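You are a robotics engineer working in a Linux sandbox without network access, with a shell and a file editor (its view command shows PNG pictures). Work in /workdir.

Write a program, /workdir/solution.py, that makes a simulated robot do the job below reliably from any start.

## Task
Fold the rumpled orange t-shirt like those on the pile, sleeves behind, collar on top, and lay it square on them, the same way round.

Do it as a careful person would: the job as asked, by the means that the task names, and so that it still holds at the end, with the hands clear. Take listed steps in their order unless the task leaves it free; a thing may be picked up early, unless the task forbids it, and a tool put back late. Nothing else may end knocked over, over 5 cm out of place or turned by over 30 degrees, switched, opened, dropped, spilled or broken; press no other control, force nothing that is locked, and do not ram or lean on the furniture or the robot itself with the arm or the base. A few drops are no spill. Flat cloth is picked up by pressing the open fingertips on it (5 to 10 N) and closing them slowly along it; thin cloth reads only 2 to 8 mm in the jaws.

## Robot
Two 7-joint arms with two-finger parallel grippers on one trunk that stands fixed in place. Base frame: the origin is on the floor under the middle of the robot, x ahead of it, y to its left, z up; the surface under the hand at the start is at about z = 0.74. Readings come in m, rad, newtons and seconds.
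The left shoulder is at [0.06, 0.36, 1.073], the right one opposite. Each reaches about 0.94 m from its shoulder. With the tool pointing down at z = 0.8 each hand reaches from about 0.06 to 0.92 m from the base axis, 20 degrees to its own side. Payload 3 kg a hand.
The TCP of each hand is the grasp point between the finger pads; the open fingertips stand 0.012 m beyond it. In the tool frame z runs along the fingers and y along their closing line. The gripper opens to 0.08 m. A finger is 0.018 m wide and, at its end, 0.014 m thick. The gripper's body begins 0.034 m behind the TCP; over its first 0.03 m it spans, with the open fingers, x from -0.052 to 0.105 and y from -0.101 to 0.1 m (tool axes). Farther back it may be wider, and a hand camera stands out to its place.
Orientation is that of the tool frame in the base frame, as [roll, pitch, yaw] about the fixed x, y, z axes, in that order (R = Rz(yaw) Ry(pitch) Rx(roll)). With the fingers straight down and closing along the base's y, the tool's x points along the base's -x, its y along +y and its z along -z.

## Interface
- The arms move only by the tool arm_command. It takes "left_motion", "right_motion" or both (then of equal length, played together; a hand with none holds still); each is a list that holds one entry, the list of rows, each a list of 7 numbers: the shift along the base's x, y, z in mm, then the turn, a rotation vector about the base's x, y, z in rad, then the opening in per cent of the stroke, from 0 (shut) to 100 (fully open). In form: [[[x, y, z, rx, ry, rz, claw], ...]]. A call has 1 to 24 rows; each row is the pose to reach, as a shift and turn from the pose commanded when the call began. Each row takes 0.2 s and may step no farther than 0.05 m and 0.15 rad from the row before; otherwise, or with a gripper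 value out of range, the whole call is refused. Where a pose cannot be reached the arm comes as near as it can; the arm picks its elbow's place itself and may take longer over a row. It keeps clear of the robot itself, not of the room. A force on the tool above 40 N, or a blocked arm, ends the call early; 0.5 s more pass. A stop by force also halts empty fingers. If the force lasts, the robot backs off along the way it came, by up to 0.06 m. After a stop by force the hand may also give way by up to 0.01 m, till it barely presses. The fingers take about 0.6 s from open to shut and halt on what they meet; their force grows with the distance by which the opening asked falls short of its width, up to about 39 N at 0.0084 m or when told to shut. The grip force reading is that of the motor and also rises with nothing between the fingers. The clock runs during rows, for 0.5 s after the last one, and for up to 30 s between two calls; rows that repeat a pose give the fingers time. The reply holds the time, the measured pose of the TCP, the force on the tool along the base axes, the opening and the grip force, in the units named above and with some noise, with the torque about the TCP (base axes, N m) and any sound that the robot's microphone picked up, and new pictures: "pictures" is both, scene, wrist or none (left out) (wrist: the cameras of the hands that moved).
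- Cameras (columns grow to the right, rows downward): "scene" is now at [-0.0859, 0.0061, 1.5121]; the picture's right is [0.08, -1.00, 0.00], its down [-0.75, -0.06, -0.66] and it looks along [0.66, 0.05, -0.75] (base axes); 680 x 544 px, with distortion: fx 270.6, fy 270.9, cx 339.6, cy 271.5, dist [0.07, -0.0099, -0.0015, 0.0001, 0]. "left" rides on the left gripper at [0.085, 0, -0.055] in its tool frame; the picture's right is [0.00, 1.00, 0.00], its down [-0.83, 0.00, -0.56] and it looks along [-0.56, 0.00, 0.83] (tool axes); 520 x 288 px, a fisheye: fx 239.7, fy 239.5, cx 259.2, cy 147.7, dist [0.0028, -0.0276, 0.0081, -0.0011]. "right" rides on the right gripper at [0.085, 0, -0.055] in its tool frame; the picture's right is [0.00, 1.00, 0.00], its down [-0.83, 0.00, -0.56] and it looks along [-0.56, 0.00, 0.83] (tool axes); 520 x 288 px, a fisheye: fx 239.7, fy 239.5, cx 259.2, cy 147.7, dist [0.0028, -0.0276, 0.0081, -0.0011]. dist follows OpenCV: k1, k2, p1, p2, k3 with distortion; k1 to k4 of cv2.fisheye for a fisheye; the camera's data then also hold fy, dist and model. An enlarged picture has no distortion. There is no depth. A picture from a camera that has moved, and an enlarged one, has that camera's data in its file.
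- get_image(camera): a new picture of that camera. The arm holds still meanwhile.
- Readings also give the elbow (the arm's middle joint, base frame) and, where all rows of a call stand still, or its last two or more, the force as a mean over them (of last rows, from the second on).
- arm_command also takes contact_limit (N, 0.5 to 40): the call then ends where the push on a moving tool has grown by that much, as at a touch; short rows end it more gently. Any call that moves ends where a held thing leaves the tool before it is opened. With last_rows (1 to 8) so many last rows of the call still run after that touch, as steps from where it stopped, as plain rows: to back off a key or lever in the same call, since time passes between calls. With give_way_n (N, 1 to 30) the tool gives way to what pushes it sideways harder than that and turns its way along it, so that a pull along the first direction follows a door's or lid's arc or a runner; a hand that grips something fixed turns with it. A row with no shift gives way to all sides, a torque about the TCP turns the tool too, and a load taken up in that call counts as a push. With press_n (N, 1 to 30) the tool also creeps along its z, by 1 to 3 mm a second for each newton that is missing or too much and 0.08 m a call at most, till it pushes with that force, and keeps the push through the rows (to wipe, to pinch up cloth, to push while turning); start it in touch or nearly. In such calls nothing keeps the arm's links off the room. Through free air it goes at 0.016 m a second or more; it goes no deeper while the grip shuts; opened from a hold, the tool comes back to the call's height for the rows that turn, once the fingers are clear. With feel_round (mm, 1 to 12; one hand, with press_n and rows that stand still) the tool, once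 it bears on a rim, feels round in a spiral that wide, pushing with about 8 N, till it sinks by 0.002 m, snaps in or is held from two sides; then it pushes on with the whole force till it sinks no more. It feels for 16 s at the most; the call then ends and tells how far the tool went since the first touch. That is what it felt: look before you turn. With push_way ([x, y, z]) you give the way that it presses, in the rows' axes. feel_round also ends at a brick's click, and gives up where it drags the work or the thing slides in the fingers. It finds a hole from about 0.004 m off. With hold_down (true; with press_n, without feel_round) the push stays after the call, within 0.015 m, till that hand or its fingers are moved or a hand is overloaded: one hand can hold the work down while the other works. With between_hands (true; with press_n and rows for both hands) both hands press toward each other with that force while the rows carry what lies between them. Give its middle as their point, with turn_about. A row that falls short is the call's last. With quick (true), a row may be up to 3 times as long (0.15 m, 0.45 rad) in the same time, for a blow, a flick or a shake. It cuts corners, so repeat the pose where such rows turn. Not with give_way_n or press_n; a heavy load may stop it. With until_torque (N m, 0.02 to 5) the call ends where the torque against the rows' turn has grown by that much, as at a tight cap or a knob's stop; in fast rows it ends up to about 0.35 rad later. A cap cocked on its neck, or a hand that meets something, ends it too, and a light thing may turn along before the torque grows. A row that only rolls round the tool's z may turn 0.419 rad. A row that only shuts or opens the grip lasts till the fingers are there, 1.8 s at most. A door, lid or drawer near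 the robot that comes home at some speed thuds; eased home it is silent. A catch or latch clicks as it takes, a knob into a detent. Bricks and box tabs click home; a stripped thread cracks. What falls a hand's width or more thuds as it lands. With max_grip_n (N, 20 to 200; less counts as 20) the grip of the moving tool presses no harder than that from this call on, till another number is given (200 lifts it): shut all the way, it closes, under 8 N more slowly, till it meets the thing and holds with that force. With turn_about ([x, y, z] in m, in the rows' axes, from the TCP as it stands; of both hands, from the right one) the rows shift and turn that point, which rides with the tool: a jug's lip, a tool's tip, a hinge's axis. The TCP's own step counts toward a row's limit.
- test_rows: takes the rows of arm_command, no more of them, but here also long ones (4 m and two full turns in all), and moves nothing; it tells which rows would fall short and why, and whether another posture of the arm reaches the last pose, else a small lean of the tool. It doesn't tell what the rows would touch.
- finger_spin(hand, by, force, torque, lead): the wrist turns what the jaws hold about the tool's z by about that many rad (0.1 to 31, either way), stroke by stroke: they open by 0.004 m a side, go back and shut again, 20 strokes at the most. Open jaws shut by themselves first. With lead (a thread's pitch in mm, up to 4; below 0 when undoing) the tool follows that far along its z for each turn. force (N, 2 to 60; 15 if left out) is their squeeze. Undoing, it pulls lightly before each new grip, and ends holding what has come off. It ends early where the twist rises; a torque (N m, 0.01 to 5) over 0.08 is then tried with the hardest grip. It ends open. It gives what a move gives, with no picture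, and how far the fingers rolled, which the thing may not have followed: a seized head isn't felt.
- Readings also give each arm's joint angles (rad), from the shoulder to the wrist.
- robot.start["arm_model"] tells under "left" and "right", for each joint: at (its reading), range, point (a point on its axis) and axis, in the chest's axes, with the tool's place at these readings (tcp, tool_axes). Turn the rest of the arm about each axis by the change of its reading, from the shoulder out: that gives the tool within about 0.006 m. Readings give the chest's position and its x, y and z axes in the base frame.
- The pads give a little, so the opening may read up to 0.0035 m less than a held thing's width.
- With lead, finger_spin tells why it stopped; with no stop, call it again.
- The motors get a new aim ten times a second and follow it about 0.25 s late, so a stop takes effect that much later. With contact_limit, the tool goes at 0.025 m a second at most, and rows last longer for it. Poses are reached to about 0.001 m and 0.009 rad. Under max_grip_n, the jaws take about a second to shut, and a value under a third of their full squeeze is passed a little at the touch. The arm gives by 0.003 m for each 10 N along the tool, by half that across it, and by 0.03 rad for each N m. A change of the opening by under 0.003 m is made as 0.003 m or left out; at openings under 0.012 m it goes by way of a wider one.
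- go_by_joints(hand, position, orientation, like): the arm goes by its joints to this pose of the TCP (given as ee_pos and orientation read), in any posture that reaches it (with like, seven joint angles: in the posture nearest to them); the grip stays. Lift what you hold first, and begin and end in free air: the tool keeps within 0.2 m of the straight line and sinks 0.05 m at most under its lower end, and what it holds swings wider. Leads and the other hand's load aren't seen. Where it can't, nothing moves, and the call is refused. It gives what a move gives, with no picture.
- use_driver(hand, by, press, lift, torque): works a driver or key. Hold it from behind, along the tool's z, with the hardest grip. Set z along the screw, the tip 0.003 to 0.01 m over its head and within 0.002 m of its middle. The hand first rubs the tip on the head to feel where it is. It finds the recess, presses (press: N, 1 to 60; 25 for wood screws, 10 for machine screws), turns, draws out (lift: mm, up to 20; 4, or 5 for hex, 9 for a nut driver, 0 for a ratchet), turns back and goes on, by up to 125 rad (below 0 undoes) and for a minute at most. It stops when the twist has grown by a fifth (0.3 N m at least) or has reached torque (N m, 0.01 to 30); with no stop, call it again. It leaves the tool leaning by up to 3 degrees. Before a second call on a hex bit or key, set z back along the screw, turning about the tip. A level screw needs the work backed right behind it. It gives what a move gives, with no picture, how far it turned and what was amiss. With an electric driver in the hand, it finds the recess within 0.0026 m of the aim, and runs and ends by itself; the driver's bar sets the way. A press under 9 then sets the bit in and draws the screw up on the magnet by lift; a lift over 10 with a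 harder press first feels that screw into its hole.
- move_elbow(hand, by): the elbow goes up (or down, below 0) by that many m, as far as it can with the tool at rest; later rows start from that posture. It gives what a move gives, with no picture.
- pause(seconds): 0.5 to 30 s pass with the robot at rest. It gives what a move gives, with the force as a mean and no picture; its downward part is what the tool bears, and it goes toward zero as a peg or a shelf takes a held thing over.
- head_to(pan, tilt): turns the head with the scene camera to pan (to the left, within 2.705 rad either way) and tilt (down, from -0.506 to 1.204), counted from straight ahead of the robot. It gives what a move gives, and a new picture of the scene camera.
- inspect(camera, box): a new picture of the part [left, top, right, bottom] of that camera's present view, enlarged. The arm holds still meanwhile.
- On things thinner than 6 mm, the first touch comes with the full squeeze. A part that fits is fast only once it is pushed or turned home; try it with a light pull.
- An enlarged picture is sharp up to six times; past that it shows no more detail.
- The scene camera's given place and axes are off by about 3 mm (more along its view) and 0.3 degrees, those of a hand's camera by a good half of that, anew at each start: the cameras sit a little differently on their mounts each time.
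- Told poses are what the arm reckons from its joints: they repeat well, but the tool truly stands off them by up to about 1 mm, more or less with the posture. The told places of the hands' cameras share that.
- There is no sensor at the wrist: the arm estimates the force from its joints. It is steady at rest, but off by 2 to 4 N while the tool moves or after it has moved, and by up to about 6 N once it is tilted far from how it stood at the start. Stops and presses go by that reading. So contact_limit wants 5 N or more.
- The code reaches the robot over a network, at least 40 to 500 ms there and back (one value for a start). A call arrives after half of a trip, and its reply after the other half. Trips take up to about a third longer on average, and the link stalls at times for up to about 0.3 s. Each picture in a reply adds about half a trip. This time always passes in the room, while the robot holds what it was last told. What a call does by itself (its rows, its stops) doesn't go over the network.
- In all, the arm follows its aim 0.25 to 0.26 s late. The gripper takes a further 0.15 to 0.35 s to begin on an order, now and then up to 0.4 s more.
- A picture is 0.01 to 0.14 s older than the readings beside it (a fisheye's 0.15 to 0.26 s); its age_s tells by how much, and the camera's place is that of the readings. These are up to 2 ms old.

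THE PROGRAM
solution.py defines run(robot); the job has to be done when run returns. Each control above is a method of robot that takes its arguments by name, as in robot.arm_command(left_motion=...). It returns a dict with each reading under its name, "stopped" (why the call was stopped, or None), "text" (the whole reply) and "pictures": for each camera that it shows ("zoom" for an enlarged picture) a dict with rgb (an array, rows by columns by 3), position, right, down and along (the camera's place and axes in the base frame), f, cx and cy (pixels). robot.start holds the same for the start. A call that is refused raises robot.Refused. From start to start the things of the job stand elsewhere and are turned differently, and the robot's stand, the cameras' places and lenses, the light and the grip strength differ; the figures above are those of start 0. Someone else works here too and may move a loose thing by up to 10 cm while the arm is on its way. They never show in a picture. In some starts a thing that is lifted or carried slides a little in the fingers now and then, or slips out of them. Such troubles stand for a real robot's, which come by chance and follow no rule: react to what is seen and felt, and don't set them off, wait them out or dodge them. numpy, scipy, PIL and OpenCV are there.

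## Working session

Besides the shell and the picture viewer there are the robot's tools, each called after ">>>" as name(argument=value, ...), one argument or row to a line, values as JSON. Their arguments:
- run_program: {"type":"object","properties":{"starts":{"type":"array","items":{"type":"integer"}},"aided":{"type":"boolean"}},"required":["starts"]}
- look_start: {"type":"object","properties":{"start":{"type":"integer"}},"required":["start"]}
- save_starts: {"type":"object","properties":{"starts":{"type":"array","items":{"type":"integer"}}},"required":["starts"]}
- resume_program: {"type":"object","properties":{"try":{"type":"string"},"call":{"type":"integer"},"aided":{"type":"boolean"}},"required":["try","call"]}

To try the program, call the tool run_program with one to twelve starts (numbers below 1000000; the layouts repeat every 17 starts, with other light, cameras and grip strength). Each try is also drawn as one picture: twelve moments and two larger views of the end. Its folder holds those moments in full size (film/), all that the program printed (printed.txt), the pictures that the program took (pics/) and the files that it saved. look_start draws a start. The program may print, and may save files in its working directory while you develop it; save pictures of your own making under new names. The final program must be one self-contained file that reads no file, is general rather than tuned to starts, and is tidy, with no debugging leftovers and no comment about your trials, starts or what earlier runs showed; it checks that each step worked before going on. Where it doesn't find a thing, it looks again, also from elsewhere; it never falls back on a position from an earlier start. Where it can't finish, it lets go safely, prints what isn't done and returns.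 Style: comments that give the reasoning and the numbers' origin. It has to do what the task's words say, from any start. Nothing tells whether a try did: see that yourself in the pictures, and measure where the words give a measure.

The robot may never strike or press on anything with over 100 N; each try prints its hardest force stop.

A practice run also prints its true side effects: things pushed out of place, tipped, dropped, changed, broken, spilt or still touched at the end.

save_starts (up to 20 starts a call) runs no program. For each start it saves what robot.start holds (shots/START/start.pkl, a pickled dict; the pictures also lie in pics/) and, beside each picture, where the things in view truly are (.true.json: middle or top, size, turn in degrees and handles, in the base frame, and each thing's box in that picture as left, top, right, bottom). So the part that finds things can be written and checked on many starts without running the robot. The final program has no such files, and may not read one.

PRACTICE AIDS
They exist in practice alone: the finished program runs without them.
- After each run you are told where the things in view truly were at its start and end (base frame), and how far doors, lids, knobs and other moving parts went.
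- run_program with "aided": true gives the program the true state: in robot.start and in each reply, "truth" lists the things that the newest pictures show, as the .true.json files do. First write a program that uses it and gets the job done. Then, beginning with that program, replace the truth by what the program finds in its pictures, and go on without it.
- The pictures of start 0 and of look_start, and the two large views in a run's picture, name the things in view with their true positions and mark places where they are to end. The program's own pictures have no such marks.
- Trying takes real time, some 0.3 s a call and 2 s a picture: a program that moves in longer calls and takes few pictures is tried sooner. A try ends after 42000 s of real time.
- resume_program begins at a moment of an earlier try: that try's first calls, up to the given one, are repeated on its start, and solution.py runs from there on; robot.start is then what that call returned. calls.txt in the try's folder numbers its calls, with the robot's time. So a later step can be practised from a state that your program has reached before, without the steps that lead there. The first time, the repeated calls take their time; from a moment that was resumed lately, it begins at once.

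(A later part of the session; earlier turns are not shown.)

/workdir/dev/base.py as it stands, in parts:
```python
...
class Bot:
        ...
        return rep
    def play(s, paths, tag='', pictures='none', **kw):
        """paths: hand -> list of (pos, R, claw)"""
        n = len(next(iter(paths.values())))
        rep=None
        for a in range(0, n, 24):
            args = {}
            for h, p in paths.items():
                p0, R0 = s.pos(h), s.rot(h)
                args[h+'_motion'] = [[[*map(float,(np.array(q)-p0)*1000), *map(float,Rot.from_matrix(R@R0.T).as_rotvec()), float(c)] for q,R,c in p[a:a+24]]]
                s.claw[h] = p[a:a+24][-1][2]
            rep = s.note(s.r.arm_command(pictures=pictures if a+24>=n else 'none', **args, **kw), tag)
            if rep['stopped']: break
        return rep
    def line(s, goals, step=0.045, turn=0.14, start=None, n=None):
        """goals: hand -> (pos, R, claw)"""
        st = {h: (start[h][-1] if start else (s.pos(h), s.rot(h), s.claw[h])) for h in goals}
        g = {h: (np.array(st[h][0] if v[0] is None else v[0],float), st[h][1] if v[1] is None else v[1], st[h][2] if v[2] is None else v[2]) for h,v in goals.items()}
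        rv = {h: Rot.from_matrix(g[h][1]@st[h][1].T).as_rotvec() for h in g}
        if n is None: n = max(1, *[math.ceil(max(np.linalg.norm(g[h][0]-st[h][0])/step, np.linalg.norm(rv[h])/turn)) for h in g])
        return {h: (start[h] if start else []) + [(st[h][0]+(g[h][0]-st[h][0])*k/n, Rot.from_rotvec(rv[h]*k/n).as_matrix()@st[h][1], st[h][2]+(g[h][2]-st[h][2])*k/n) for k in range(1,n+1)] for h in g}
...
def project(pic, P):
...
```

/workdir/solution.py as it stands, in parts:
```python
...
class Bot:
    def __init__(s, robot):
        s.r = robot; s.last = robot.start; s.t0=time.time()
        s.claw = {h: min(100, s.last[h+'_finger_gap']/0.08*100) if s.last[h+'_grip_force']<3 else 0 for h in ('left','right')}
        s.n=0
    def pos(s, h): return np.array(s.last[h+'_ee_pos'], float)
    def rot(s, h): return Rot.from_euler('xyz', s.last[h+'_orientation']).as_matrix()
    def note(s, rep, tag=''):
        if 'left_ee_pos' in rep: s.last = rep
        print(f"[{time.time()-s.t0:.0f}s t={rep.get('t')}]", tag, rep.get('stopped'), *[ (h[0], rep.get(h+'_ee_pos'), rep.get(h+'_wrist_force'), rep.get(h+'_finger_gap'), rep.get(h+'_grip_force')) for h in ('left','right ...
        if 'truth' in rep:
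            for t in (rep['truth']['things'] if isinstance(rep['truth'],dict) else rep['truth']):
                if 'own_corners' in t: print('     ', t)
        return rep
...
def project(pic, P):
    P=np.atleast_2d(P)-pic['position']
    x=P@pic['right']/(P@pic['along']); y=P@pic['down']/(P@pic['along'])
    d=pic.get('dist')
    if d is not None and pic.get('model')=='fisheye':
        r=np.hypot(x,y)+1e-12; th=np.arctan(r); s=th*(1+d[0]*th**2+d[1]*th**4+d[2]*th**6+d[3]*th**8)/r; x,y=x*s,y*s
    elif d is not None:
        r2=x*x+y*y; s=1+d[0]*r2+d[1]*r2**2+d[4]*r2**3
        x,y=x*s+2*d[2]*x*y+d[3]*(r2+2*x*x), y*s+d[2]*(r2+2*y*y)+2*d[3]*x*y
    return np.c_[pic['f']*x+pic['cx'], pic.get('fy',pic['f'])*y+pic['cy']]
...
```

View /workdir/pics/a.png

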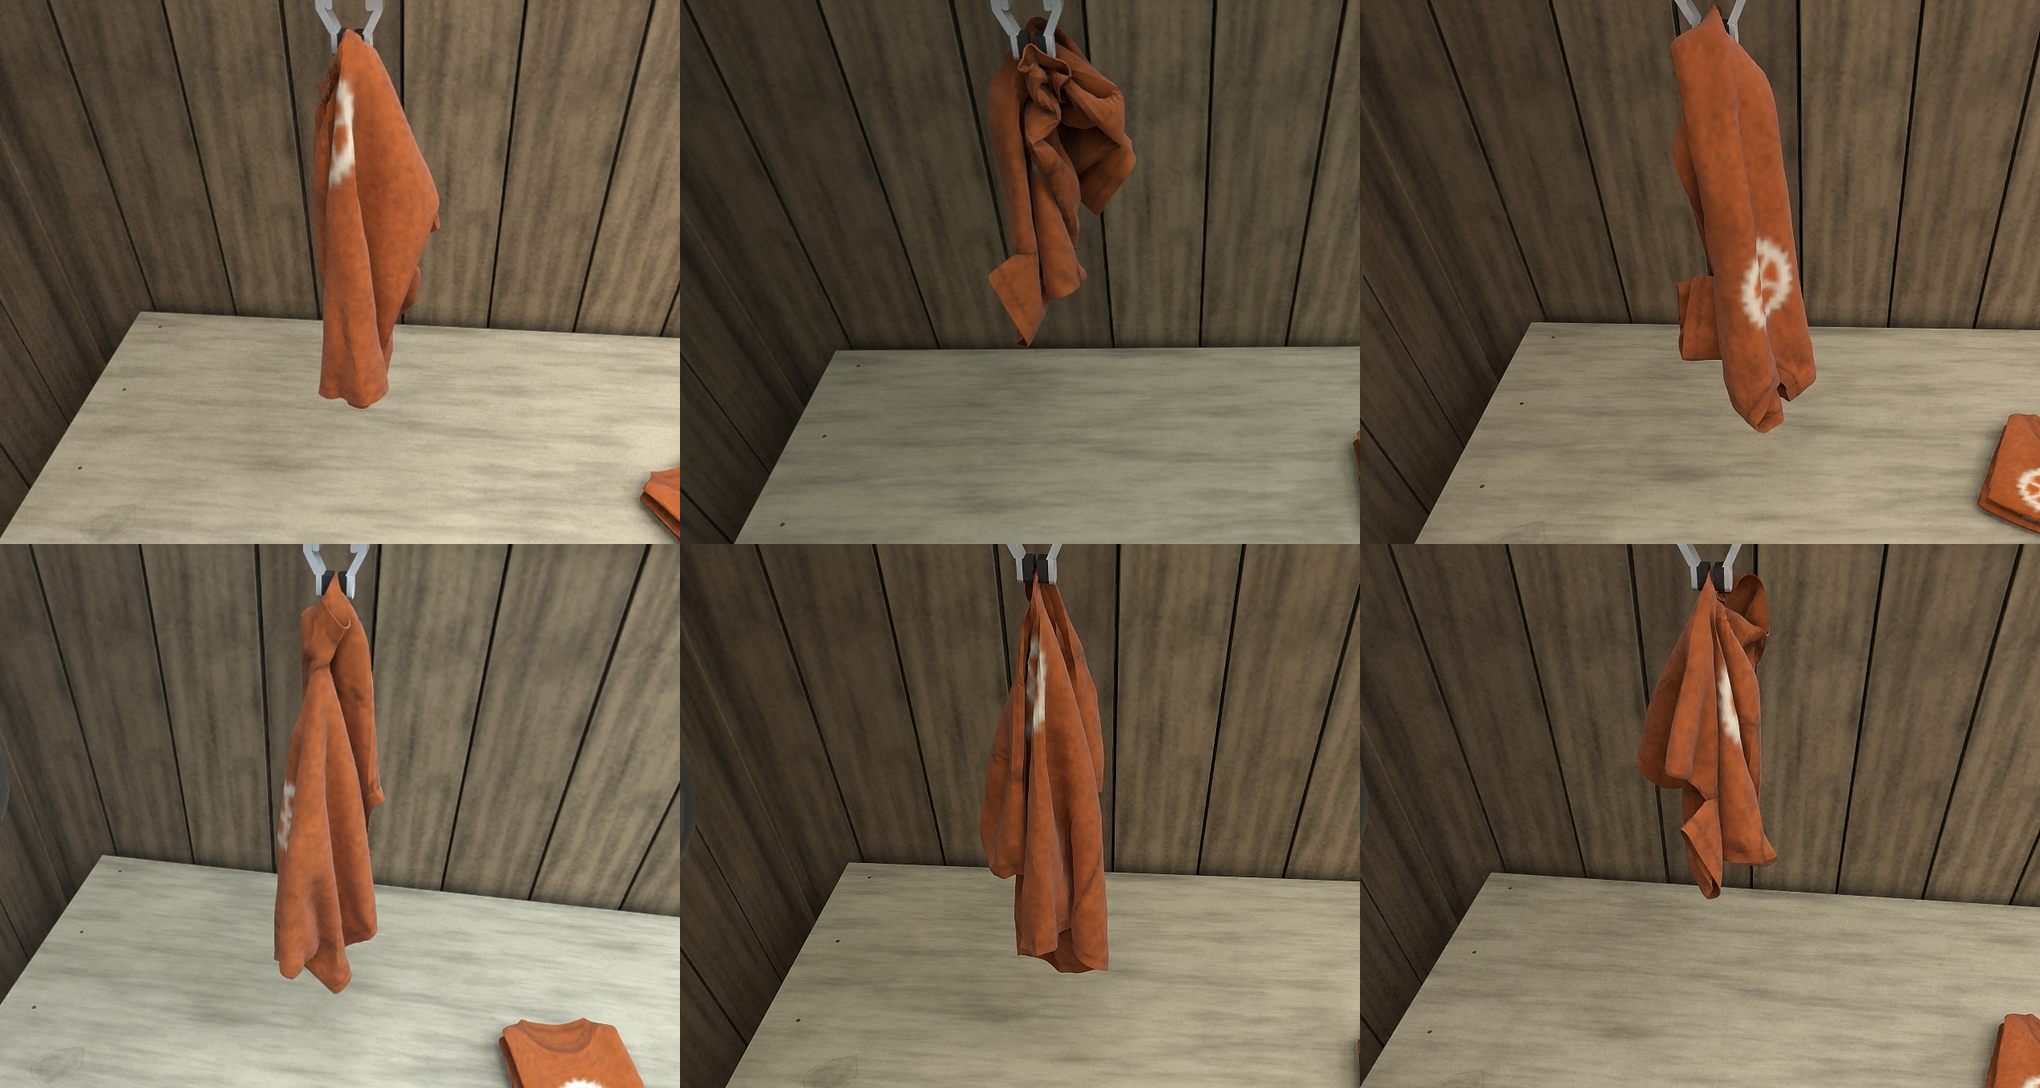

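```bash
cd /workdir; grep -h "stopped in" runs/003_start9/printed.txt | cut -c1-400; cat > dev/t1.py <<'E'
import sys; sys.path.insert(0,'dev')
from base import *
import json
def topview(pic,z,x0,x1,y0,y1,res):
    xs=np.arange(x1,x0,-res); ys=np.arange(y1,y0,-res)
    X,Y=np.meshgrid(xs,ys,indexing='ij')
    uv=project(pic,np.c_[X.ravel(),Y.ravel(),np.full(X.size,z)]).astype(np.float32).reshape(*X.shape,2)
    return cv2.remap(pic['rgb'],uv[...,0],uv[...,1],cv2.INTER_LINEAR)
ims=[]
for i in range(17):
    s=pickle.load(open(f'shots/{i}/start.pkl','rb'))
    im=topview(s['pictures']['scene'],0.74,0,1.3,-1,1,0.004).copy()
    f=lambda x,y:(int((1-y)/0.004),int((1.3-x)/0.004))
    for y in (0.36,-0.36): cv2.circle(im,f(0.06,y),int(0.78/0.004),(255,0,0),1)
    for x in np.arange(0.2,1.3,0.2): cv2.line(im,f(x,1),f(x,0.95),(255,255,0),1)
    cv2.putText(im,str(i),(5,20),0,0.7,(0,255,0),2)
    ims.append(im)
ims+= [ims[0]*0]*3
cv2.imwrite('pics/a.png',np.vstack([np.hstack(ims[4*j:4*j+4]) for j in range(5)])[...,::-1])
E
python3 dev/t1.py
```

```text
[77s t=6.4] close stopped in row 2 (left hand): the force on the tool passed its limit at 48 N (the readings are from after the stop); the commanded pose is now the measured one ('l', [0.5902, 0.1028, 0.7606], [-1.6, 0.2, 4.5], 0.0188, 0.0) ('r', [0.3996, -0.5496, 1.1001], [-0.6, -1.0, 0.7], 0.08, 0.1)
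```

View /workdir/pics/a.png

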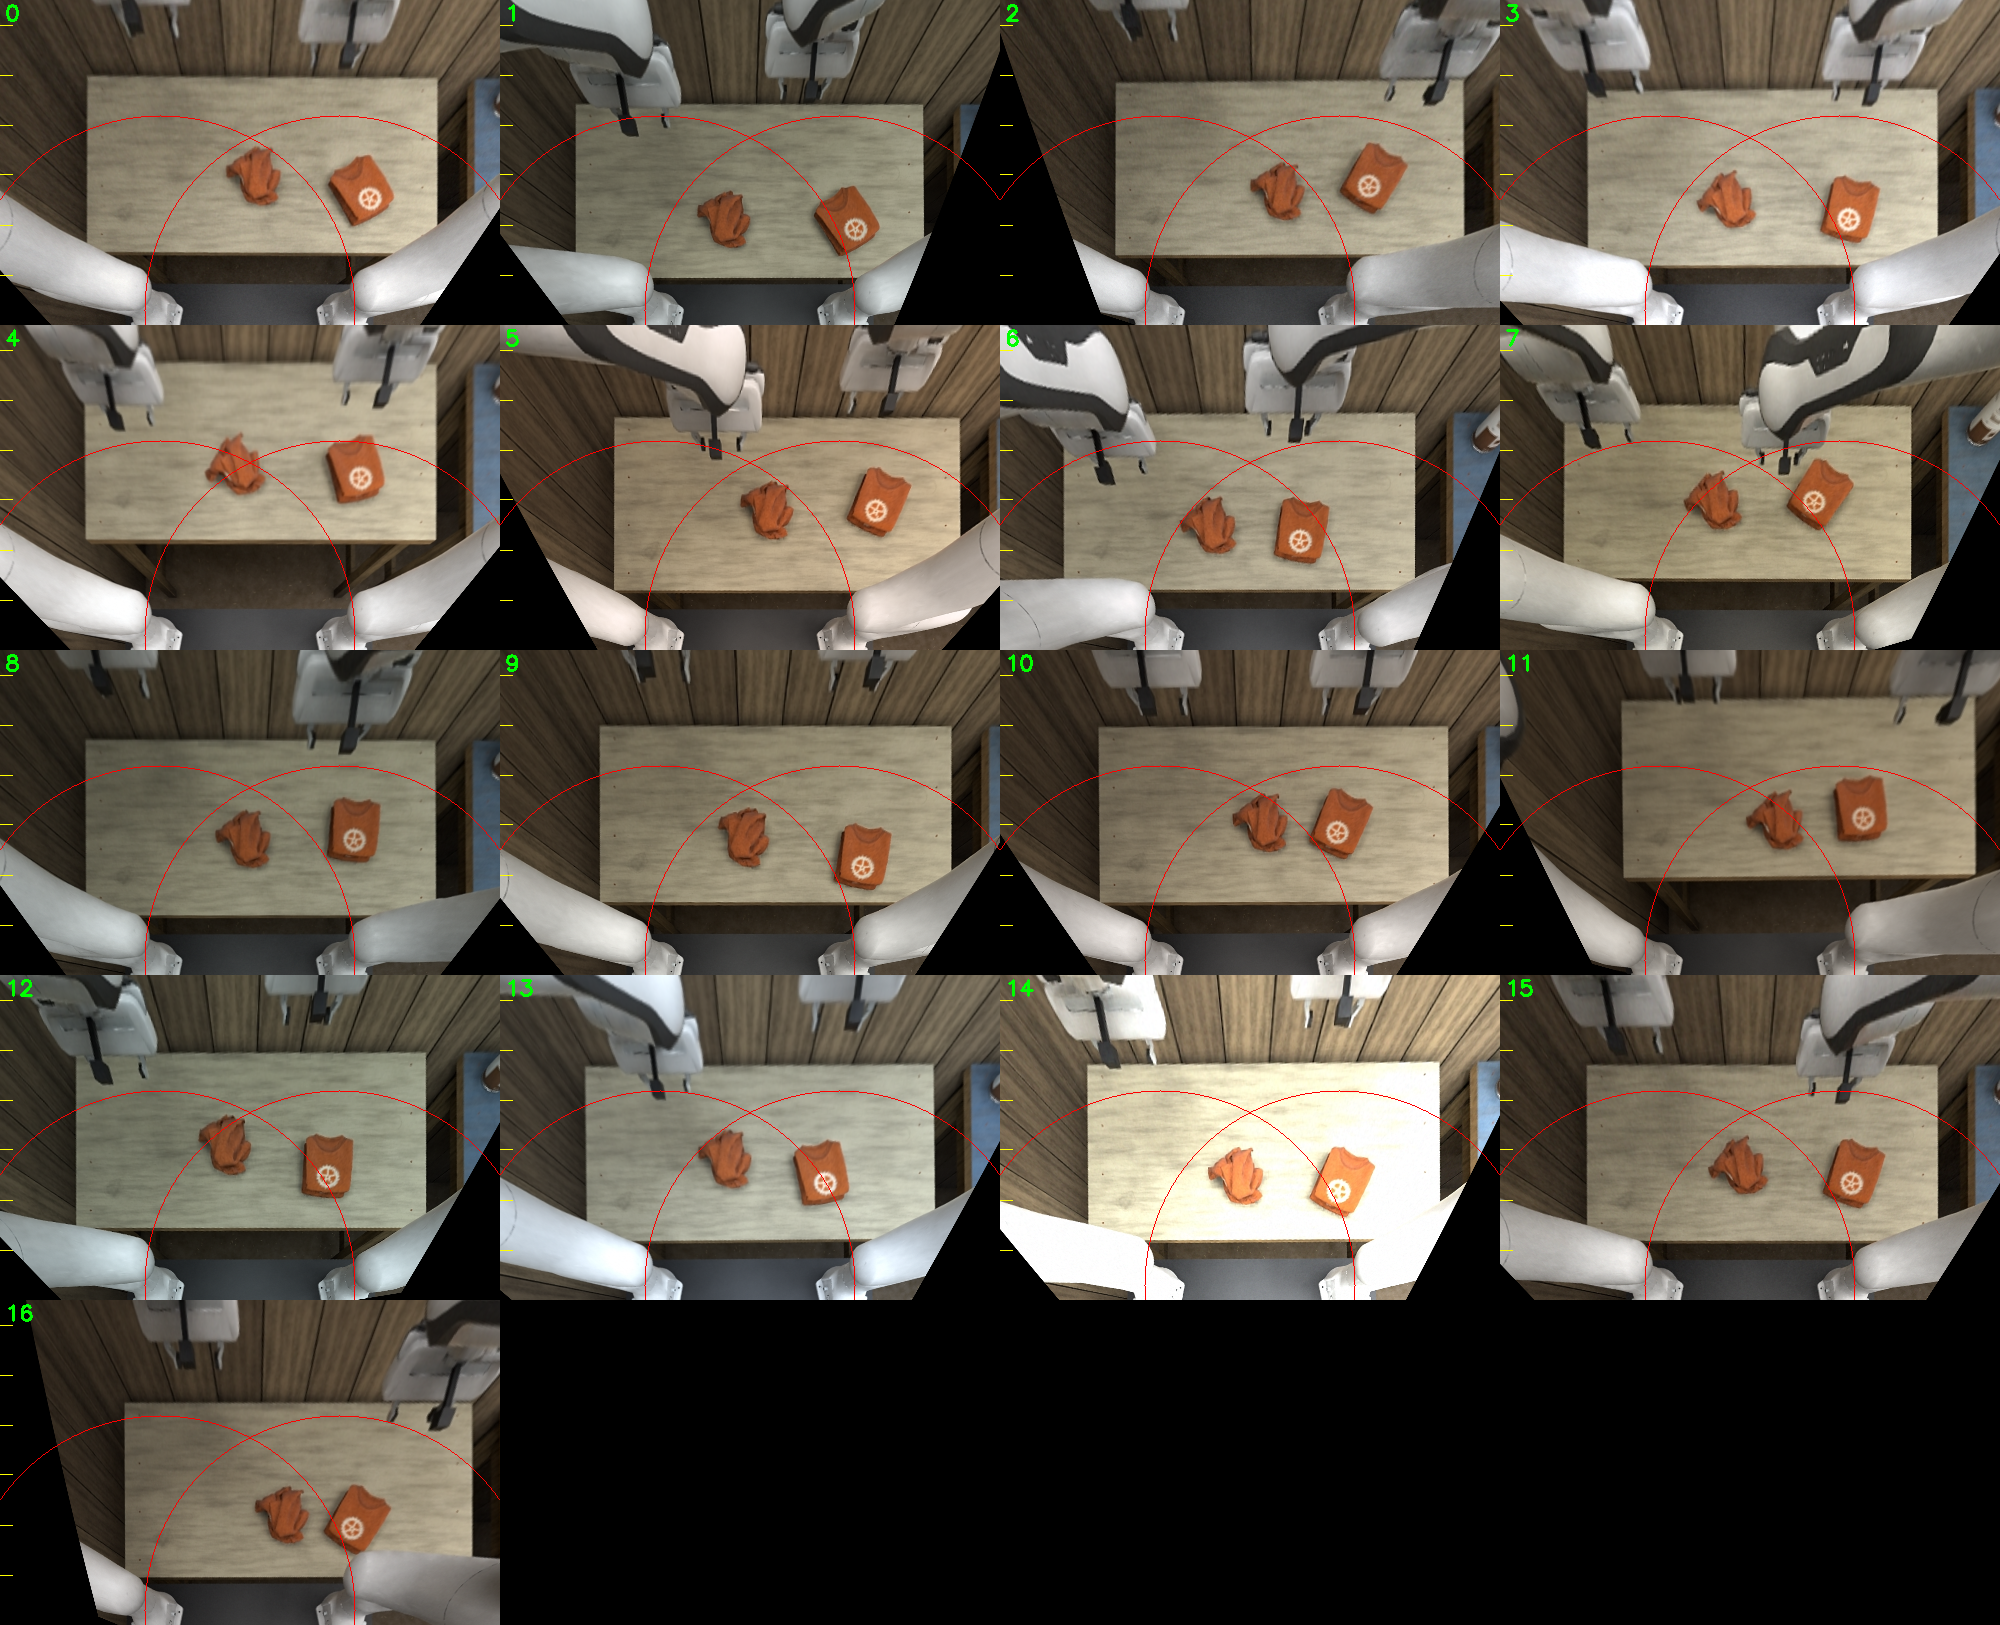

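```bash
cd /workdir && cat > dev/core.py <<'E'
import math
from typing import NamedTuple

import cv2
import numpy as np
from scipy import ndimage, optimize
from scipy.spatial.transform import Rotation

HANDS = ("left", "right")
SIDE = {"left": 1, "right": -1}
UP = np.array([0.0, 0.0, 1.0])
NOMINAL_TOP = 0.74
TIP = 0.012
HALF_FINGER = 0.009


class GiveUp(Exception):
    pass


def unit(v):
    v = np.asarray(v, float)
    return v / max(np.linalg.norm(v), 1e-9)


def heading(v):
    return math.atan2(v[1], v[0])


def way(angle):
    return np.array([math.cos(angle), math.sin(angle)])


def normal(v):
    return np.array([-v[1], v[0]])


def wrap(angle):
    return (angle + math.pi) % (2 * math.pi) - math.pi


def dist(a, b):
    return float(np.linalg.norm(np.subtract(a, b)))


def at(xy, z):
    return np.array([xy[0], xy[1], z], float)


# ---------------------------------------------------------------- arms

class Pose(NamedTuple):
    pos: np.ndarray
    yaw: float
    lean: np.ndarray
    claw: float

    def rotation(self):
        tip = Rotation.from_rotvec([self.lean[1], -self.lean[0], 0.0])
        return tip * Rotation.from_euler("z", self.yaw) * Rotation.from_euler("y", math.pi)

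    def toward(self, other, share):
        return Pose(*(a + (b - a) * share for a, b in zip(self, other)))


def shoulder(hand):
    return np.array([0.06, 0.36 * SIDE[hand], 1.073])


def outward(hand, pos):
    return unit(np.asarray(pos)[:2] - shoulder(hand)[:2])


def stretch_of(hand, pos, lean):
    size = np.linalg.norm(lean)
    axis = at(unit(lean) * math.sin(size), -math.cos(size))
    arm = pos - 0.207 * axis - shoulder(hand)
    along = arm @ axis
    return math.hypot(along, np.linalg.norm(arm - along * axis) - 0.088)


def lean_to_reach(hand, pos, toward=None, most=1.3, limit=0.69):
    toward = outward(hand, pos) if toward is None else toward
    for size in np.arange(0, most + 1e-6, 0.025):
        if stretch_of(hand, pos, toward * size) <= limit:
            return toward * size
    return None


def wrist_room(hand, pos, yaw):
    joint = SIDE[hand] * (yaw - heading(outward(hand, pos)))
    return min(joint + 3.648, 2.077 - joint)


class Arms:
    def __init__(self, robot):
        self.robot = robot
        self.reading = robot.start
        self.pose = {}
        for hand in HANDS:
            self.pose[hand] = self.measured(hand, None)

    def measured(self, hand, near):
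        r = self.reading
        pos = np.array(r[hand + "_ee_pos"], float)
        turn = Rotation.from_euler("xyz", r[hand + "_orientation"])
        axis = turn.apply(UP)
        lean = unit(axis[:2]) * math.acos(min(1.0, -axis[2]))
        upright = Rotation.from_rotvec([-lean[1], lean[0], 0.0]) * turn
        yaw = heading(-upright.apply([1.0, 0, 0]))
        about = heading(outward(hand, pos)) + SIDE[hand] * r[hand + "_joint angles"][6]
        claw = near.claw if near else (0.0 if r[hand + "_grip_force"] > 3 else min(100.0, r[hand + "_finger_gap"] / 0.0008))
        return Pose(pos, about + wrap(yaw - about), lean, claw)

    def gap(self, hand):
        return self.reading[hand + "_finger_gap"]

    def force(self, hand):
        return np.array(self.reading[hand + "_wrist_force"], float)

    def send(self, rows, **options):
        motion = {}
        for hand in rows[0]:
            base = self.pose[hand]
            back = base.rotation().inv()
            motion[hand + "_motion"] = [[[*map(float, (row[hand].pos - base.pos) * 1000),
                                          *map(float, (row[hand].rotation() * back).as_rotvec()),
                                          float(np.clip(row[hand].claw, 0, 100))] for row in rows]]
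        self.reading = self.robot.arm_command(pictures="none", **motion, **options)
        done = not self.reading["stopped"] and "short" not in self.reading["text"]
        for hand, goal in rows[-1].items():
            here = self.measured(hand, goal)
            done &= dist(here.pos, goal.pos) < 0.03
        for hand, goal in rows[-1].items():
            self.pose[hand] = goal if done and "press_n" not in options else self.measured(hand, goal)
        LOG(self, rows, options, done)  #DEV
        return done

    def move(self, *stages, step=0.047, **options):
        hands = [h for h in HANDS if any(h in s for s in stages)]
        now = {h: self.pose[h] for h in hands}
        rows = []
        for stage in stages:
            goal = {h: stage.get(h, now[h]) for h in hands}
            count = stage.get("rows", 1)
            for h in hands:
                turn = math.hypot(goal[h].yaw - now[h].yaw, dist(goal[h].lean, now[h].lean)) * 1.1
                turn = min(turn * 1.3, abs(goal[h].yaw - now[h].yaw) + dist(goal[h].lean, now[h].lean))
                count = max(count, math.ceil(dist(goal[h].pos, now[h].pos) / stage.get("step", step)), math.ceil(turn / 0.145))
            rows += [{h: now[h].toward(goal[h], k / count) for h in hands} for k in range(1, count + 1)]
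            now = goal
        while rows:
            count = min(24, len(rows))
            while max(abs(rows[count - 1][h].yaw - self.pose[h].yaw) + dist(rows[count - 1][h].lean, self.pose[h].lean) for h in hands) > 3.0:
                count -= 1
            if not self.send(rows[:count], **options):
                return False
            rows = rows[count:]
        return True

    def aim(self, hand, pos, yaw=None, claw=None, lean=None):
        pos = np.asarray(pos, float)
        now = self.pose[hand]
        if lean is None:
            lean = lean_to_reach(hand, pos)
            if lean is None:
                lean = outward(hand, pos) * 1.0
        return Pose(pos, now.yaw if yaw is None else yaw, lean, now.claw if claw is None else claw)


# ---------------------------------------------------------------- pictures

def project(cam, points):
    rel = np.asarray(points, float) - cam["position"]
    depth = np.maximum(rel @ cam["along"], 1e-3)
    x, y = rel @ cam["right"] / depth, rel @ cam["down"] / depth
    k = cam.get("dist")
    if k is not None and cam.get("model") == "fisheye":
        r = np.hypot(x, y) + 1e-9
        t = np.arctan(r)
        grow = t * (1 + k[0] * t**2 + k[1] * t**4 + k[2] * t**6 + k[3] * t**8) / r
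        x, y = x * grow, y * grow
    elif k is not None:
        r2 = np.minimum(x * x + y * y, 4.0)
        grow = 1 + k[0] * r2 + k[1] * r2**2 + k[4] * r2**3
        x, y = (x * grow + 2 * k[2] * x * y + k[3] * (r2 + 2 * x * x),
                y * grow + k[2] * (r2 + 2 * y * y) + 2 * k[3] * x * y)
    return np.stack([cam["f"] * x + cam["cx"], cam.get("fy", cam["f"]) * y + cam["cy"]], -1)


def resample(cam, points):
    uv = project(cam, points).astype(np.float32)
    return cv2.remap(cam["rgb"], uv[..., 0], uv[..., 1], cv2.INTER_LINEAR)


def redness(rgb):
    f = cv2.GaussianBlur(rgb.astype(np.float32), (0, 0), 0.8)
    return (f[..., 0] - f[..., 1]) / (f[..., 0] + f[..., 1] + 12)


class Plan:
    """A picture redrawn as a map of a level plane: rows run along x, columns along y."""

    def __init__(self, cam, z, low, high, cell=0.002):
        self.low, self.cell = np.array(low, float), cell
        xs, ys = (np.arange(a, b, cell) for a, b in zip(low, high))
        self.xy = np.stack(np.meshgrid(xs, ys, indexing="ij"), -1)
        self.rgb = resample(cam, np.dstack([self.xy, np.full(self.xy.shape[:2], z)]))
        self.orange = redness(self.rgb) > 0.16

    def index(self, xy):
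        return (np.asarray(xy) - self.low) / self.cell

    def read(self, grid, xy):
        ij = self.index(xy)
        return ndimage.map_coordinates(np.asarray(grid, np.float32), np.moveaxis(np.atleast_2d(ij), -1, 0), order=1, mode="nearest")

    def outline(self, mask):
        rims, _ = cv2.findContours(mask.astype(np.uint8), cv2.RETR_EXTERNAL, cv2.CHAIN_APPROX_NONE)
        return self.low + max(rims, key=len)[:, 0, ::-1] * self.cell

    def blobs(self, within=None, least=0.004):
        mask = self.orange if within is None else self.orange & within
        mask = ndimage.binary_opening(ndimage.binary_fill_holes(mask), iterations=1)
        labels, count = ndimage.label(mask)
        found = [labels == k for k in range(1, count + 1) if (labels == k).sum() * self.cell**2 > least]
        return sorted(found, key=lambda m: -m.sum())
E
cat > dev/log.py <<'E'
import time, pickle
_T0=time.time(); _N=[0]; _TRUTH=[None]
def _truth(rep):
    for t in rep.get('truth',[]) or []:
        if 'own_corners' in t: _TRUTH[0]=t; return t
def LOG(arms, rows, options, done):
    r=arms.reading; t=_truth(r)
    s=f"[{time.time()-_T0:.0f}s t={r['t']}] {len(rows)} rows {options or ''} {'' if done else 'NOT DONE'}"
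    for h in rows[0]:
        s+=f" | {h[0]} {r[h+'_ee_pos']} err={dist(r[h+'_ee_pos'],rows[-1][h].pos)*1000:.0f} yaw={rows[-1][h].yaw:.2f} lean={np.linalg.norm(rows[-1][h].lean):.2f} F={r[h+'_wrist_force']} gap={r[h+'_finger_gap']} g={r[h+'_grip_force']}"
    print(s, flush=True)
    if not done or r['stopped']: print('   !!', r['stopped'], '|', ' / '.join(l for l in r['text'].split('\n') if not l.startswith(('left_','right_','chest','head','t:'))))
    if t: print('      T', t['own_corners'], t['neck'], t['lies_open'], t['top_z'])
def KEEP(name, **what):
    _N[0]+=1
    what['truth']=_TRUTH[0]
    pickle.dump(what, open(f'k{_N[0]:02d}_{name}.pkl','wb'))
    print('   keep', _N[0], name, flush=True)
LAY={0:0.6105,1:0.4585,2:0.6274,3:0.5425,4:0.5904,5:0.4799,6:0.4323,7:0.5441,8:0.6322,9:0.5885,10:0.5816,11:0.6428,12:0.5078,13:0.5464,14:0.5243,15:0.5398,16:0.5756}
NEAR={0:.285,1:.19,2:.28,3:.235,4:.44,5:.24,6:.24,7:.285,8:.24,9:.29,10:.29,11:.39,12:.29,13:.24,14:.24,15:.24,16:.19}
def layout(robot):
    return min(LAY,key=lambda k:abs(LAY[k]-robot.start['left_ee_pos'][0]))
E
cat > dev/p3.py <<'E'
class X:
    def __init__(s, robot):
        s.robot=robot; s.a=Arms(robot); s.scene=robot.start['pictures']['scene']; s.k=layout(robot)
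        s.top=0.74; s.near=NEAR[s.k]; _truth(robot.start)
        s.pile=[t for t in robot.start['truth'] if 'yaw' in t][0]
        s.yc=max(0.03,s.pile['centre'][1]+0.14+0.27)
    def zoom(s, pts):
        uv=project(s.scene,pts); lo=np.maximum(uv.min(0),0); hi=np.minimum(uv.max(0),[679,543])
        rep=s.robot.inspect(camera='scene',box=[int(v) for v in (*lo,*hi)]); _truth(rep)
        return rep['pictures']['zoom']
    def park(s):
        a=s.a
        up={h:a.aim(h,at(a.pose[h].pos,max(a.pose[h].pos[2],0.95))) for h in HANDS}
        a.move(up,{h:a.aim(h,[0.45,0.56*SIDE[h],1.08],yaw=-SIDE[h]*1.2,claw=50) for h in HANDS})
    def look(s,name):
        lo,hi=(s.near-0.02,s.yc-0.45),(s.near+0.7,s.yc+0.45)
        cam=s.zoom([[x,y,s.top] for x in (lo[0],hi[0]) for y in (lo[1],hi[1])])
        p=Plan(cam,s.top+0.003,lo,hi)
        bl=[m for m in p.blobs() if dist(p.xy[m].mean(0),s.pile['centre'][:2])>0.12]
        pts=p.xy[bl[0]]
        lo,hi=pts.min(0)-0.05,pts.max(0)+0.05
        cam2=s.zoom([[x,y,s.top] for x in (lo[0],hi[0]) for y in (lo[1],hi[1])])
        KEEP(name,cam=cam2,wide=cam,lo=lo,hi=hi)
        return p,bl[0]
    def grip_pose(s,h,xy,close,turn=0.0):
        best=None
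        for dev in (0,0.3,-0.3,0.6,-0.6,0.9,-0.9,1.2,-1.2,1.57):
            for k in range(-3,4):
                yaw=close+dev-math.pi/2+k*math.pi
                pos=at(xy,s.top+0.012)
                if min(wrist_room(h,pos,yaw),wrist_room(h,pos,yaw+turn))<0.25: continue
                fwd=way(yaw); sign=1 if fwd@outward(h,pos)>0 else -1
                lean=lean_to_reach(h,pos,fwd*sign,0.2 if sign>0 else 0.6)
                if lean is None: continue
                cost=abs(dev)+2*np.linalg.norm(lean)+0.1*abs(yaw+turn+SIDE[h]*1.57)
                if best is None or cost<best[0]: best=(cost,yaw,lean)
        if best is None: return None
        size=np.linalg.norm(best[2])
        return Pose(at(xy,s.top+TIP*math.cos(size)+HALF_FINGER*math.sin(size)),best[1],best[2],50)
    def pinch(s,grips,slow=False):
        a=s.a
        lift=lambda dz:{h:g._replace(pos=g.pos+UP*dz) for h,g in grips.items()}
        a.move({h:a.aim(h,g.pos+UP*0.16,g.yaw,g.claw) for h,g in grips.items()})
        a.move(lift(0.03),{**lift(0.008),'rows':2})
        a.move({**{h:a.pose[h] for h in grips},'rows':3},{**{h:a.pose[h]._replace(claw=0) for h in grips},'rows':2 if slow else 1},press_n=7,push_way=[0,0,-1])
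    def release(s,hands):
        a=s.a
        o={h:a.pose[h]._replace(claw=45) for h in hands}
        a.move(o,{h:a.aim(h,p.pos+UP*0.14,claw=45) for h,p in o.items()})
    def rope(s,xy,close):
        a=s.a; h='left'
        g=s.grip_pose(h,xy,close); s.pinch({h:g},slow=s.k%2)
        x=s.near+0.2; y0=s.yc-0.22
        a.move({h:a.aim(h,a.pose[h].pos+UP*0.2)},{h:a.aim(h,[x,y0,1.27])},{h:a.aim(h,[x,y0+0.05,1.12])},{h:a.aim(h,[x,y0+0.42,0.79])},{h:a.aim(h,[x,y0+0.46,0.77])})
        s.release([h]); s.park()
    def two(s,P,Q,closeP=None,closeQ=None,known=None):
        a=s.a
        if P[1]<Q[1]: P,Q,closeP,closeQ=Q,P,closeQ,closeP
        d=unit(P-Q); turn=wrap(math.pi/2-heading(d))
        g={'left':s.grip_pose('left',P,heading(d)+math.pi/2 if closeP is None else closeP,turn),'right':s.grip_pose('right',Q,heading(d)+math.pi/2 if closeQ is None else closeQ,turn)}
        print('grips',g)
        s.pinch(g,slow=s.k%2)
        w=max(dist(P,Q),0.22); x=s.near+0.25; Z=1.22
        yaw={h:g[h].yaw+turn for h in HANDS}
        line=lambda x,z,w:{h:a.aim(h,[x,s.yc+SIDE[h]*w/2,z],yaw[h]) for h in HANDS}
        a.move({h:a.aim(h,a.pose[h].pos+UP*0.15) for h in HANDS},line(x,Z,w))
        box=[[x,s.yc+j*0.35,z] for j in(-1,1) for z in(0.72,1.27)]
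        KEEP('hang',cam=s.zoom(box),pose=dict(a.pose))
        if known and known-0.04>w:
            a.move(line(x,Z,known-0.04))
            KEEP('hang',cam=s.zoom(box),pose=dict(a.pose))
        w0=a.pose['left'].pos[1]-a.pose['right'].pos[1]
        a.move(line(x,Z,w0+0.2),step=0.01,contact_limit=5)
        w=a.pose['left'].pos[1]-a.pose['right'].pos[1]
        print('stretched to',w)
        cam=s.zoom(box); KEEP('taut',cam=cam,pose=dict(a.pose))
        w-=0.01
        e=s.near+0.05
        a.move(line(e+0.45,1.17,w),line(e+0.42,1.08,w),line(e+0.06,0.80,w),line(e,0.765,w))
        s.release(HANDS); s.park()
def run(robot):
    s=X(robot); a=s.a; k=s.k
    s.park()
    p,m=s.look('heap')
    t=_TRUTH[0]; oc=np.array(t['own_corners'])[:,:2]; c=np.array(t['centre'][:2])
    tgt=[oc[2],np.array(t['neck'][:2]),oc[1]][k%3]
    d=unit(tgt-c)
    s.rope(tgt-d*0.003,heading(d)+math.pi/2)
    p,m=s.look('rope')
    o=p.outline(m); P=o[np.argmax(o[:,1])]; Q=o[np.argmin(o[:,1])]; d=unit(P-Q)
    s.two(P-d*0.012,Q+d*0.012)
    for r in range(2):
        p,m=s.look('two')
        t=_TRUTH[0]; oc=np.array(t['own_corners'])[:,:2]; c=np.array(t['centre'][:2])
        deep=ndimage.distance_transform_edt(m)*p.cell; dd=p.read(deep,oc)
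        print('depth',dd)
        pairs=[((2,3),0.46),((0,1),0.27),((0,3),0.3),((1,2),0.3)]
        if r==1: pairs=pairs[:2]
        sc=[max(dd[i],dd[j])+max(0,0.2-dist(oc[i],oc[j]))+0.004*n for n,((i,j),_) in enumerate(pairs)]
        (i,j),kn=pairs[int(np.argmin(sc))]; print('pair',i,j)
        if i+j==3: kn=None
        s.two(oc[i]+unit(c-oc[i])*0.012,oc[j]+unit(c-oc[j])*0.012,known=kn)
        if i+j!=3: break
    s.look('end')
E
cat dev/core.py dev/log.py dev/p3.py > solution.py
cat > dev/fake.py <<'E'
"""Kinematic stand-in: checks the rows' form and replays start pictures."""
import sys,pickle,json,runpy,numpy as np,os
from scipy.spatial.transform import Rotation as R
class Refused(Exception): pass
class Fake:
    Refused=Refused
    def __init__(s,k):
        s.start=pickle.load(open(f'/workdir/shots/{k}/start.pkl','rb'))
        s.start['truth']=json.load(open(f'/workdir/shots/{k}/pics/000_scene.true.json'))['things']
        s.r=dict(s.start); s.t=0
    def arm_command(s,pictures=None,**kw):
        r=dict(s.r); n=0
        for h in('left','right'):
            if h+'_motion' not in kw: continue
            rows=np.array(kw[h+'_motion'][0]); assert 1<=len(rows)<=24; n=len(rows)
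            prev=np.zeros(7); m=3 if kw.get('quick') else 1
            for row in rows:
                assert np.linalg.norm(row[:3]-prev[:3])<=50*m,row
                assert (R.from_rotvec(row[3:6])*R.from_rotvec(prev[3:6]).inv()).magnitude()<=0.15*m
                assert np.linalg.norm(row[3:6]-prev[3:6])<=0.3*m
                prev=row
            p=np.array(r[h+'_ee_pos'])+prev[:3]/1000
            ro=R.from_rotvec(prev[3:6])*R.from_euler('xyz',r[h+'_orientation'])
            import math
            sg=1 if h=='left' else -1
            az=lambda p:math.atan2(p[1]-0.36*sg,p[0]-0.06)
            q=list(r[h+'_joint angles']); q[6]+=sg*(prev[5]-az(p)+az(r[h+'_ee_pos'])); r[h+'_joint angles']=q
            r[h+'_ee_pos']=[round(float(v),4) for v in p]; r[h+'_orientation']=list(ro.as_euler('xyz'))
            r[h+'_finger_gap']=max(0.004,prev[6]*0.0008)
        s.t+=n*0.2+0.7; r['t']=round(s.t,1); s.r=r
        return r
    def inspect(s,camera,box):
        assert box[2]>box[0] and box[3]>box[1]
        return {'pictures':{'zoom':s.start['pictures'][camera]},'truth':s.start['truth'],'stopped':None}
    def get_image(s,camera):
        return {'pictures':{camera:s.start['pictures'][camera]},'truth':s.start['truth'],'stopped':None}
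    def head_to(s,pan,tilt): return {**s.r,'pictures':s.start['pictures']}
    def pause(s,seconds): return s.r
if __name__=='__main__':
    os.makedirs('/tmp/fk',exist_ok=True); os.chdir('/tmp/fk')
    for k in map(int,sys.argv[1:]): print('=====',k); runpy.run_path('/workdir/solution.py')['run'](Fake(k))
E
python3 dev/fake.py 0 | grep -v " T " | cut -c1-220 | head -60; for k in 1 2 3 5 7 8 9 10 12 13 15; do python3 dev/fake.py $k 2>&1 | grep -E "Error|grips.*None"; done
```

```text
===== 0
[0s t=2.7] 10 rows   | l [0.45, 0.56, 1.08] err=0 yaw=-1.20 lean=0.00 F=[0.0, 0.0, 0.0] gap=0.04 g=0.1 | r [0.45, -0.56, 1.08] err=0 yaw=1.20 lean=0.00 F=[0.0, 0.0, 0.0] gap=0.04 g=0.0
   keep 1 heap
[0s t=6.2] 14 rows   | l [0.671, -0.0288, 0.912] err=0 yaw=-0.07 lean=0.00 F=[0.0, 0.0, 0.0] gap=0.04 g=0.1
[0s t=7.9] 5 rows   | l [0.671, -0.0288, 0.76] err=0 yaw=-0.07 lean=0.00 F=[0.0, 0.0, 0.0] gap=0.04 g=0.1
[0s t=9.4] 4 rows {'press_n': 7, 'push_way': [0, 0, -1]}  | l [0.671, -0.0288, 0.76] err=0 yaw=-0.07 lean=0.00 F=[0.0, 0.0, 0.0] gap=0.004 g=0.1
[0s t=14.9] 24 rows   | l [0.485, 0.0618, 0.94] err=0 yaw=-0.07 lean=0.00 F=[0.0, 0.0, 0.0] gap=0.004 g=0.1
[0s t=16.8] 6 rows   | l [0.485, 0.27, 0.77] err=0 yaw=-0.07 lean=0.00 F=[0.0, 0.0, 0.0] gap=0.004 g=0.1
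[0s t=18.3] 4 rows   | l [0.485, 0.27, 0.91] err=0 yaw=-0.07 lean=0.00 F=[0.0, 0.0, 0.0] gap=0.036000000000000004 g=0.1
[0s t=20.8] 9 rows   | l [0.45, 0.56, 1.08] err=0 yaw=-1.20 lean=0.00 F=[0.0, 0.0, 0.0] gap=0.04 g=0.1 | r [0.45, -0.56, 1.08] err=0 yaw=1.20 lean=0.00 F=[0.0, 0.0, 0.0] gap=0.04 g=0.0
   keep 2 rope
grips {'left': Pose(pos=array([0.62331864, 0.08211837, 0.752     ]), yaw=-1.7113723782044552, lean=array([-0., -0.]), claw=50), 'right': Pose(pos=array([ 0.59668136, -0.10611837,  0.752     ]), yaw=1.430220275385338, lea
[0s t=23.9] 12 rows   | l [0.6233, 0.0821, 0.912] err=0 yaw=-1.71 lean=0.00 F=[0.0, 0.0, 0.0] gap=0.04 g=0.1 | r [0.5967, -0.1061, 0.912] err=0 yaw=1.43 lean=0.00 F=[0.0, 0.0, 0.0] gap=0.04 g=0.0
[0s t=25.6] 5 rows   | l [0.6233, 0.0821, 0.76] err=0 yaw=-1.71 lean=0.00 F=[0.0, 0.0, 0.0] gap=0.04 g=0.1 | r [0.5967, -0.1061, 0.76] err=0 yaw=1.43 lean=0.00 F=[0.0, 0.0, 0.0] gap=0.04 g=0.0
[0s t=27.1] 4 rows {'press_n': 7, 'push_way': [0, 0, -1]}  | l [0.6233, 0.0821, 0.76] err=0 yaw=-1.71 lean=0.00 F=[0.0, 0.0, 0.0] gap=0.004 g=0.1 | r [0.5967, -0.1061, 0.76] err=0 yaw=1.43 lean=0.00 F=[0.0, 0.0, 0.0] gap
[0s t=30.0] 11 rows   | l [0.535, 0.14, 1.22] err=0 yaw=-1.57 lean=0.00 F=[0.0, 0.0, 0.0] gap=0.004 g=0.1 | r [0.535, -0.08, 1.22] err=0 yaw=1.57 lean=0.00 F=[0.0, 0.0, 0.0] gap=0.004 g=0.0
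_pickle.PicklingError: Can't pickle <class '<run_path>.Pose'>: import of module '<run_path>' failed
_pickle.PicklingError: Can't pickle <class '<run_path>.Pose'>: import of module '<run_path>' failed
_pickle.PicklingError: Can't pickle <class '<run_path>.Pose'>: import of module '<run_path>' failed
_pickle.PicklingError: Can't pickle <class '<run_path>.Pose'>: import of module '<run_path>' failed
_pickle.PicklingError: Can't pickle <class '<run_path>.Pose'>: import of module '<run_path>' failed
_pickle.PicklingError: Can't pickle <class '<run_path>.Pose'>: import of module '<run_path>' failed
_pickle.PicklingError: Can't pickle <class '<run_path>.Pose'>: import of module '<run_path>' failed
_pickle.PicklingError: Can't pickle <class '<run_path>.Pose'>: import of module '<run_path>' failed
_pickle.PicklingError: Can't pickle <class '<run_path>.Pose'>: import of module '<run_path>' failed
_pickle.PicklingError: Can't pickle <class '<run_path>.Pose'>: import of module '<run_path>' failed
_pickle.PicklingError: Can't pickle <class '<run_path>.Pose'>: import of module '<run_path>' failedTraceback (most recent call last):
  File "/workdir/dev/fake.py", line 41, in <module>
    for k in map(int,sys.argv[1:]): print('=====',k); runpy.run_path('/workdir/solution.py')['run'](Fake(k))
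                                                      ~~~~~~~~~~~~~~~~~~~~~~~~~~~~~~~~~~~~~~~~~~~~~^^^^^^^^^
  File "/workdir/solution.py", line 340, in run
    s.two(P-d*0.012,Q+d*0.012)
    ~~~~~^^^^^^^^^^^^^^^^^^^^^
  File "/workdir/solution.py", line 317, in two
    KEEP('hang',cam=s.zoom(box),pose=dict(a.pose))
    ~~~~^^^^^^^^^^^^^^^^^^^^^^^^^^^^^^^^^^^^^^^^^^
  File "/workdir/solution.py", line 244, in KEEP
    pickle.dump(what, open(f'k{_N[0]:02d}_{name}.pkl','wb'))
    ~~~~~~~~~~~^^^^^^^^^^^^^^^^^^^^^^^^^^^^^^^^^^^^^^^^^^^^^
_pickle.PicklingError: Can't pickle <class '<run_path>.Pose'>: import of module '<run_path>' failed
```

```bash
cd /workdir && sed -i 's/pose=dict(a.pose)/pose={h:tuple(v) for h,v in a.pose.items()}/' dev/p3.py && cat dev/core.py dev/log.py dev/p3.py > solution.py; for k in 0 1 2 3 5 7 8 9 10 12 13 15; do python3 dev/fake.py $k 2>&1 | grep -E "Error|grips.*None"|cut -c1-200; done
```

```text
(no output)
```

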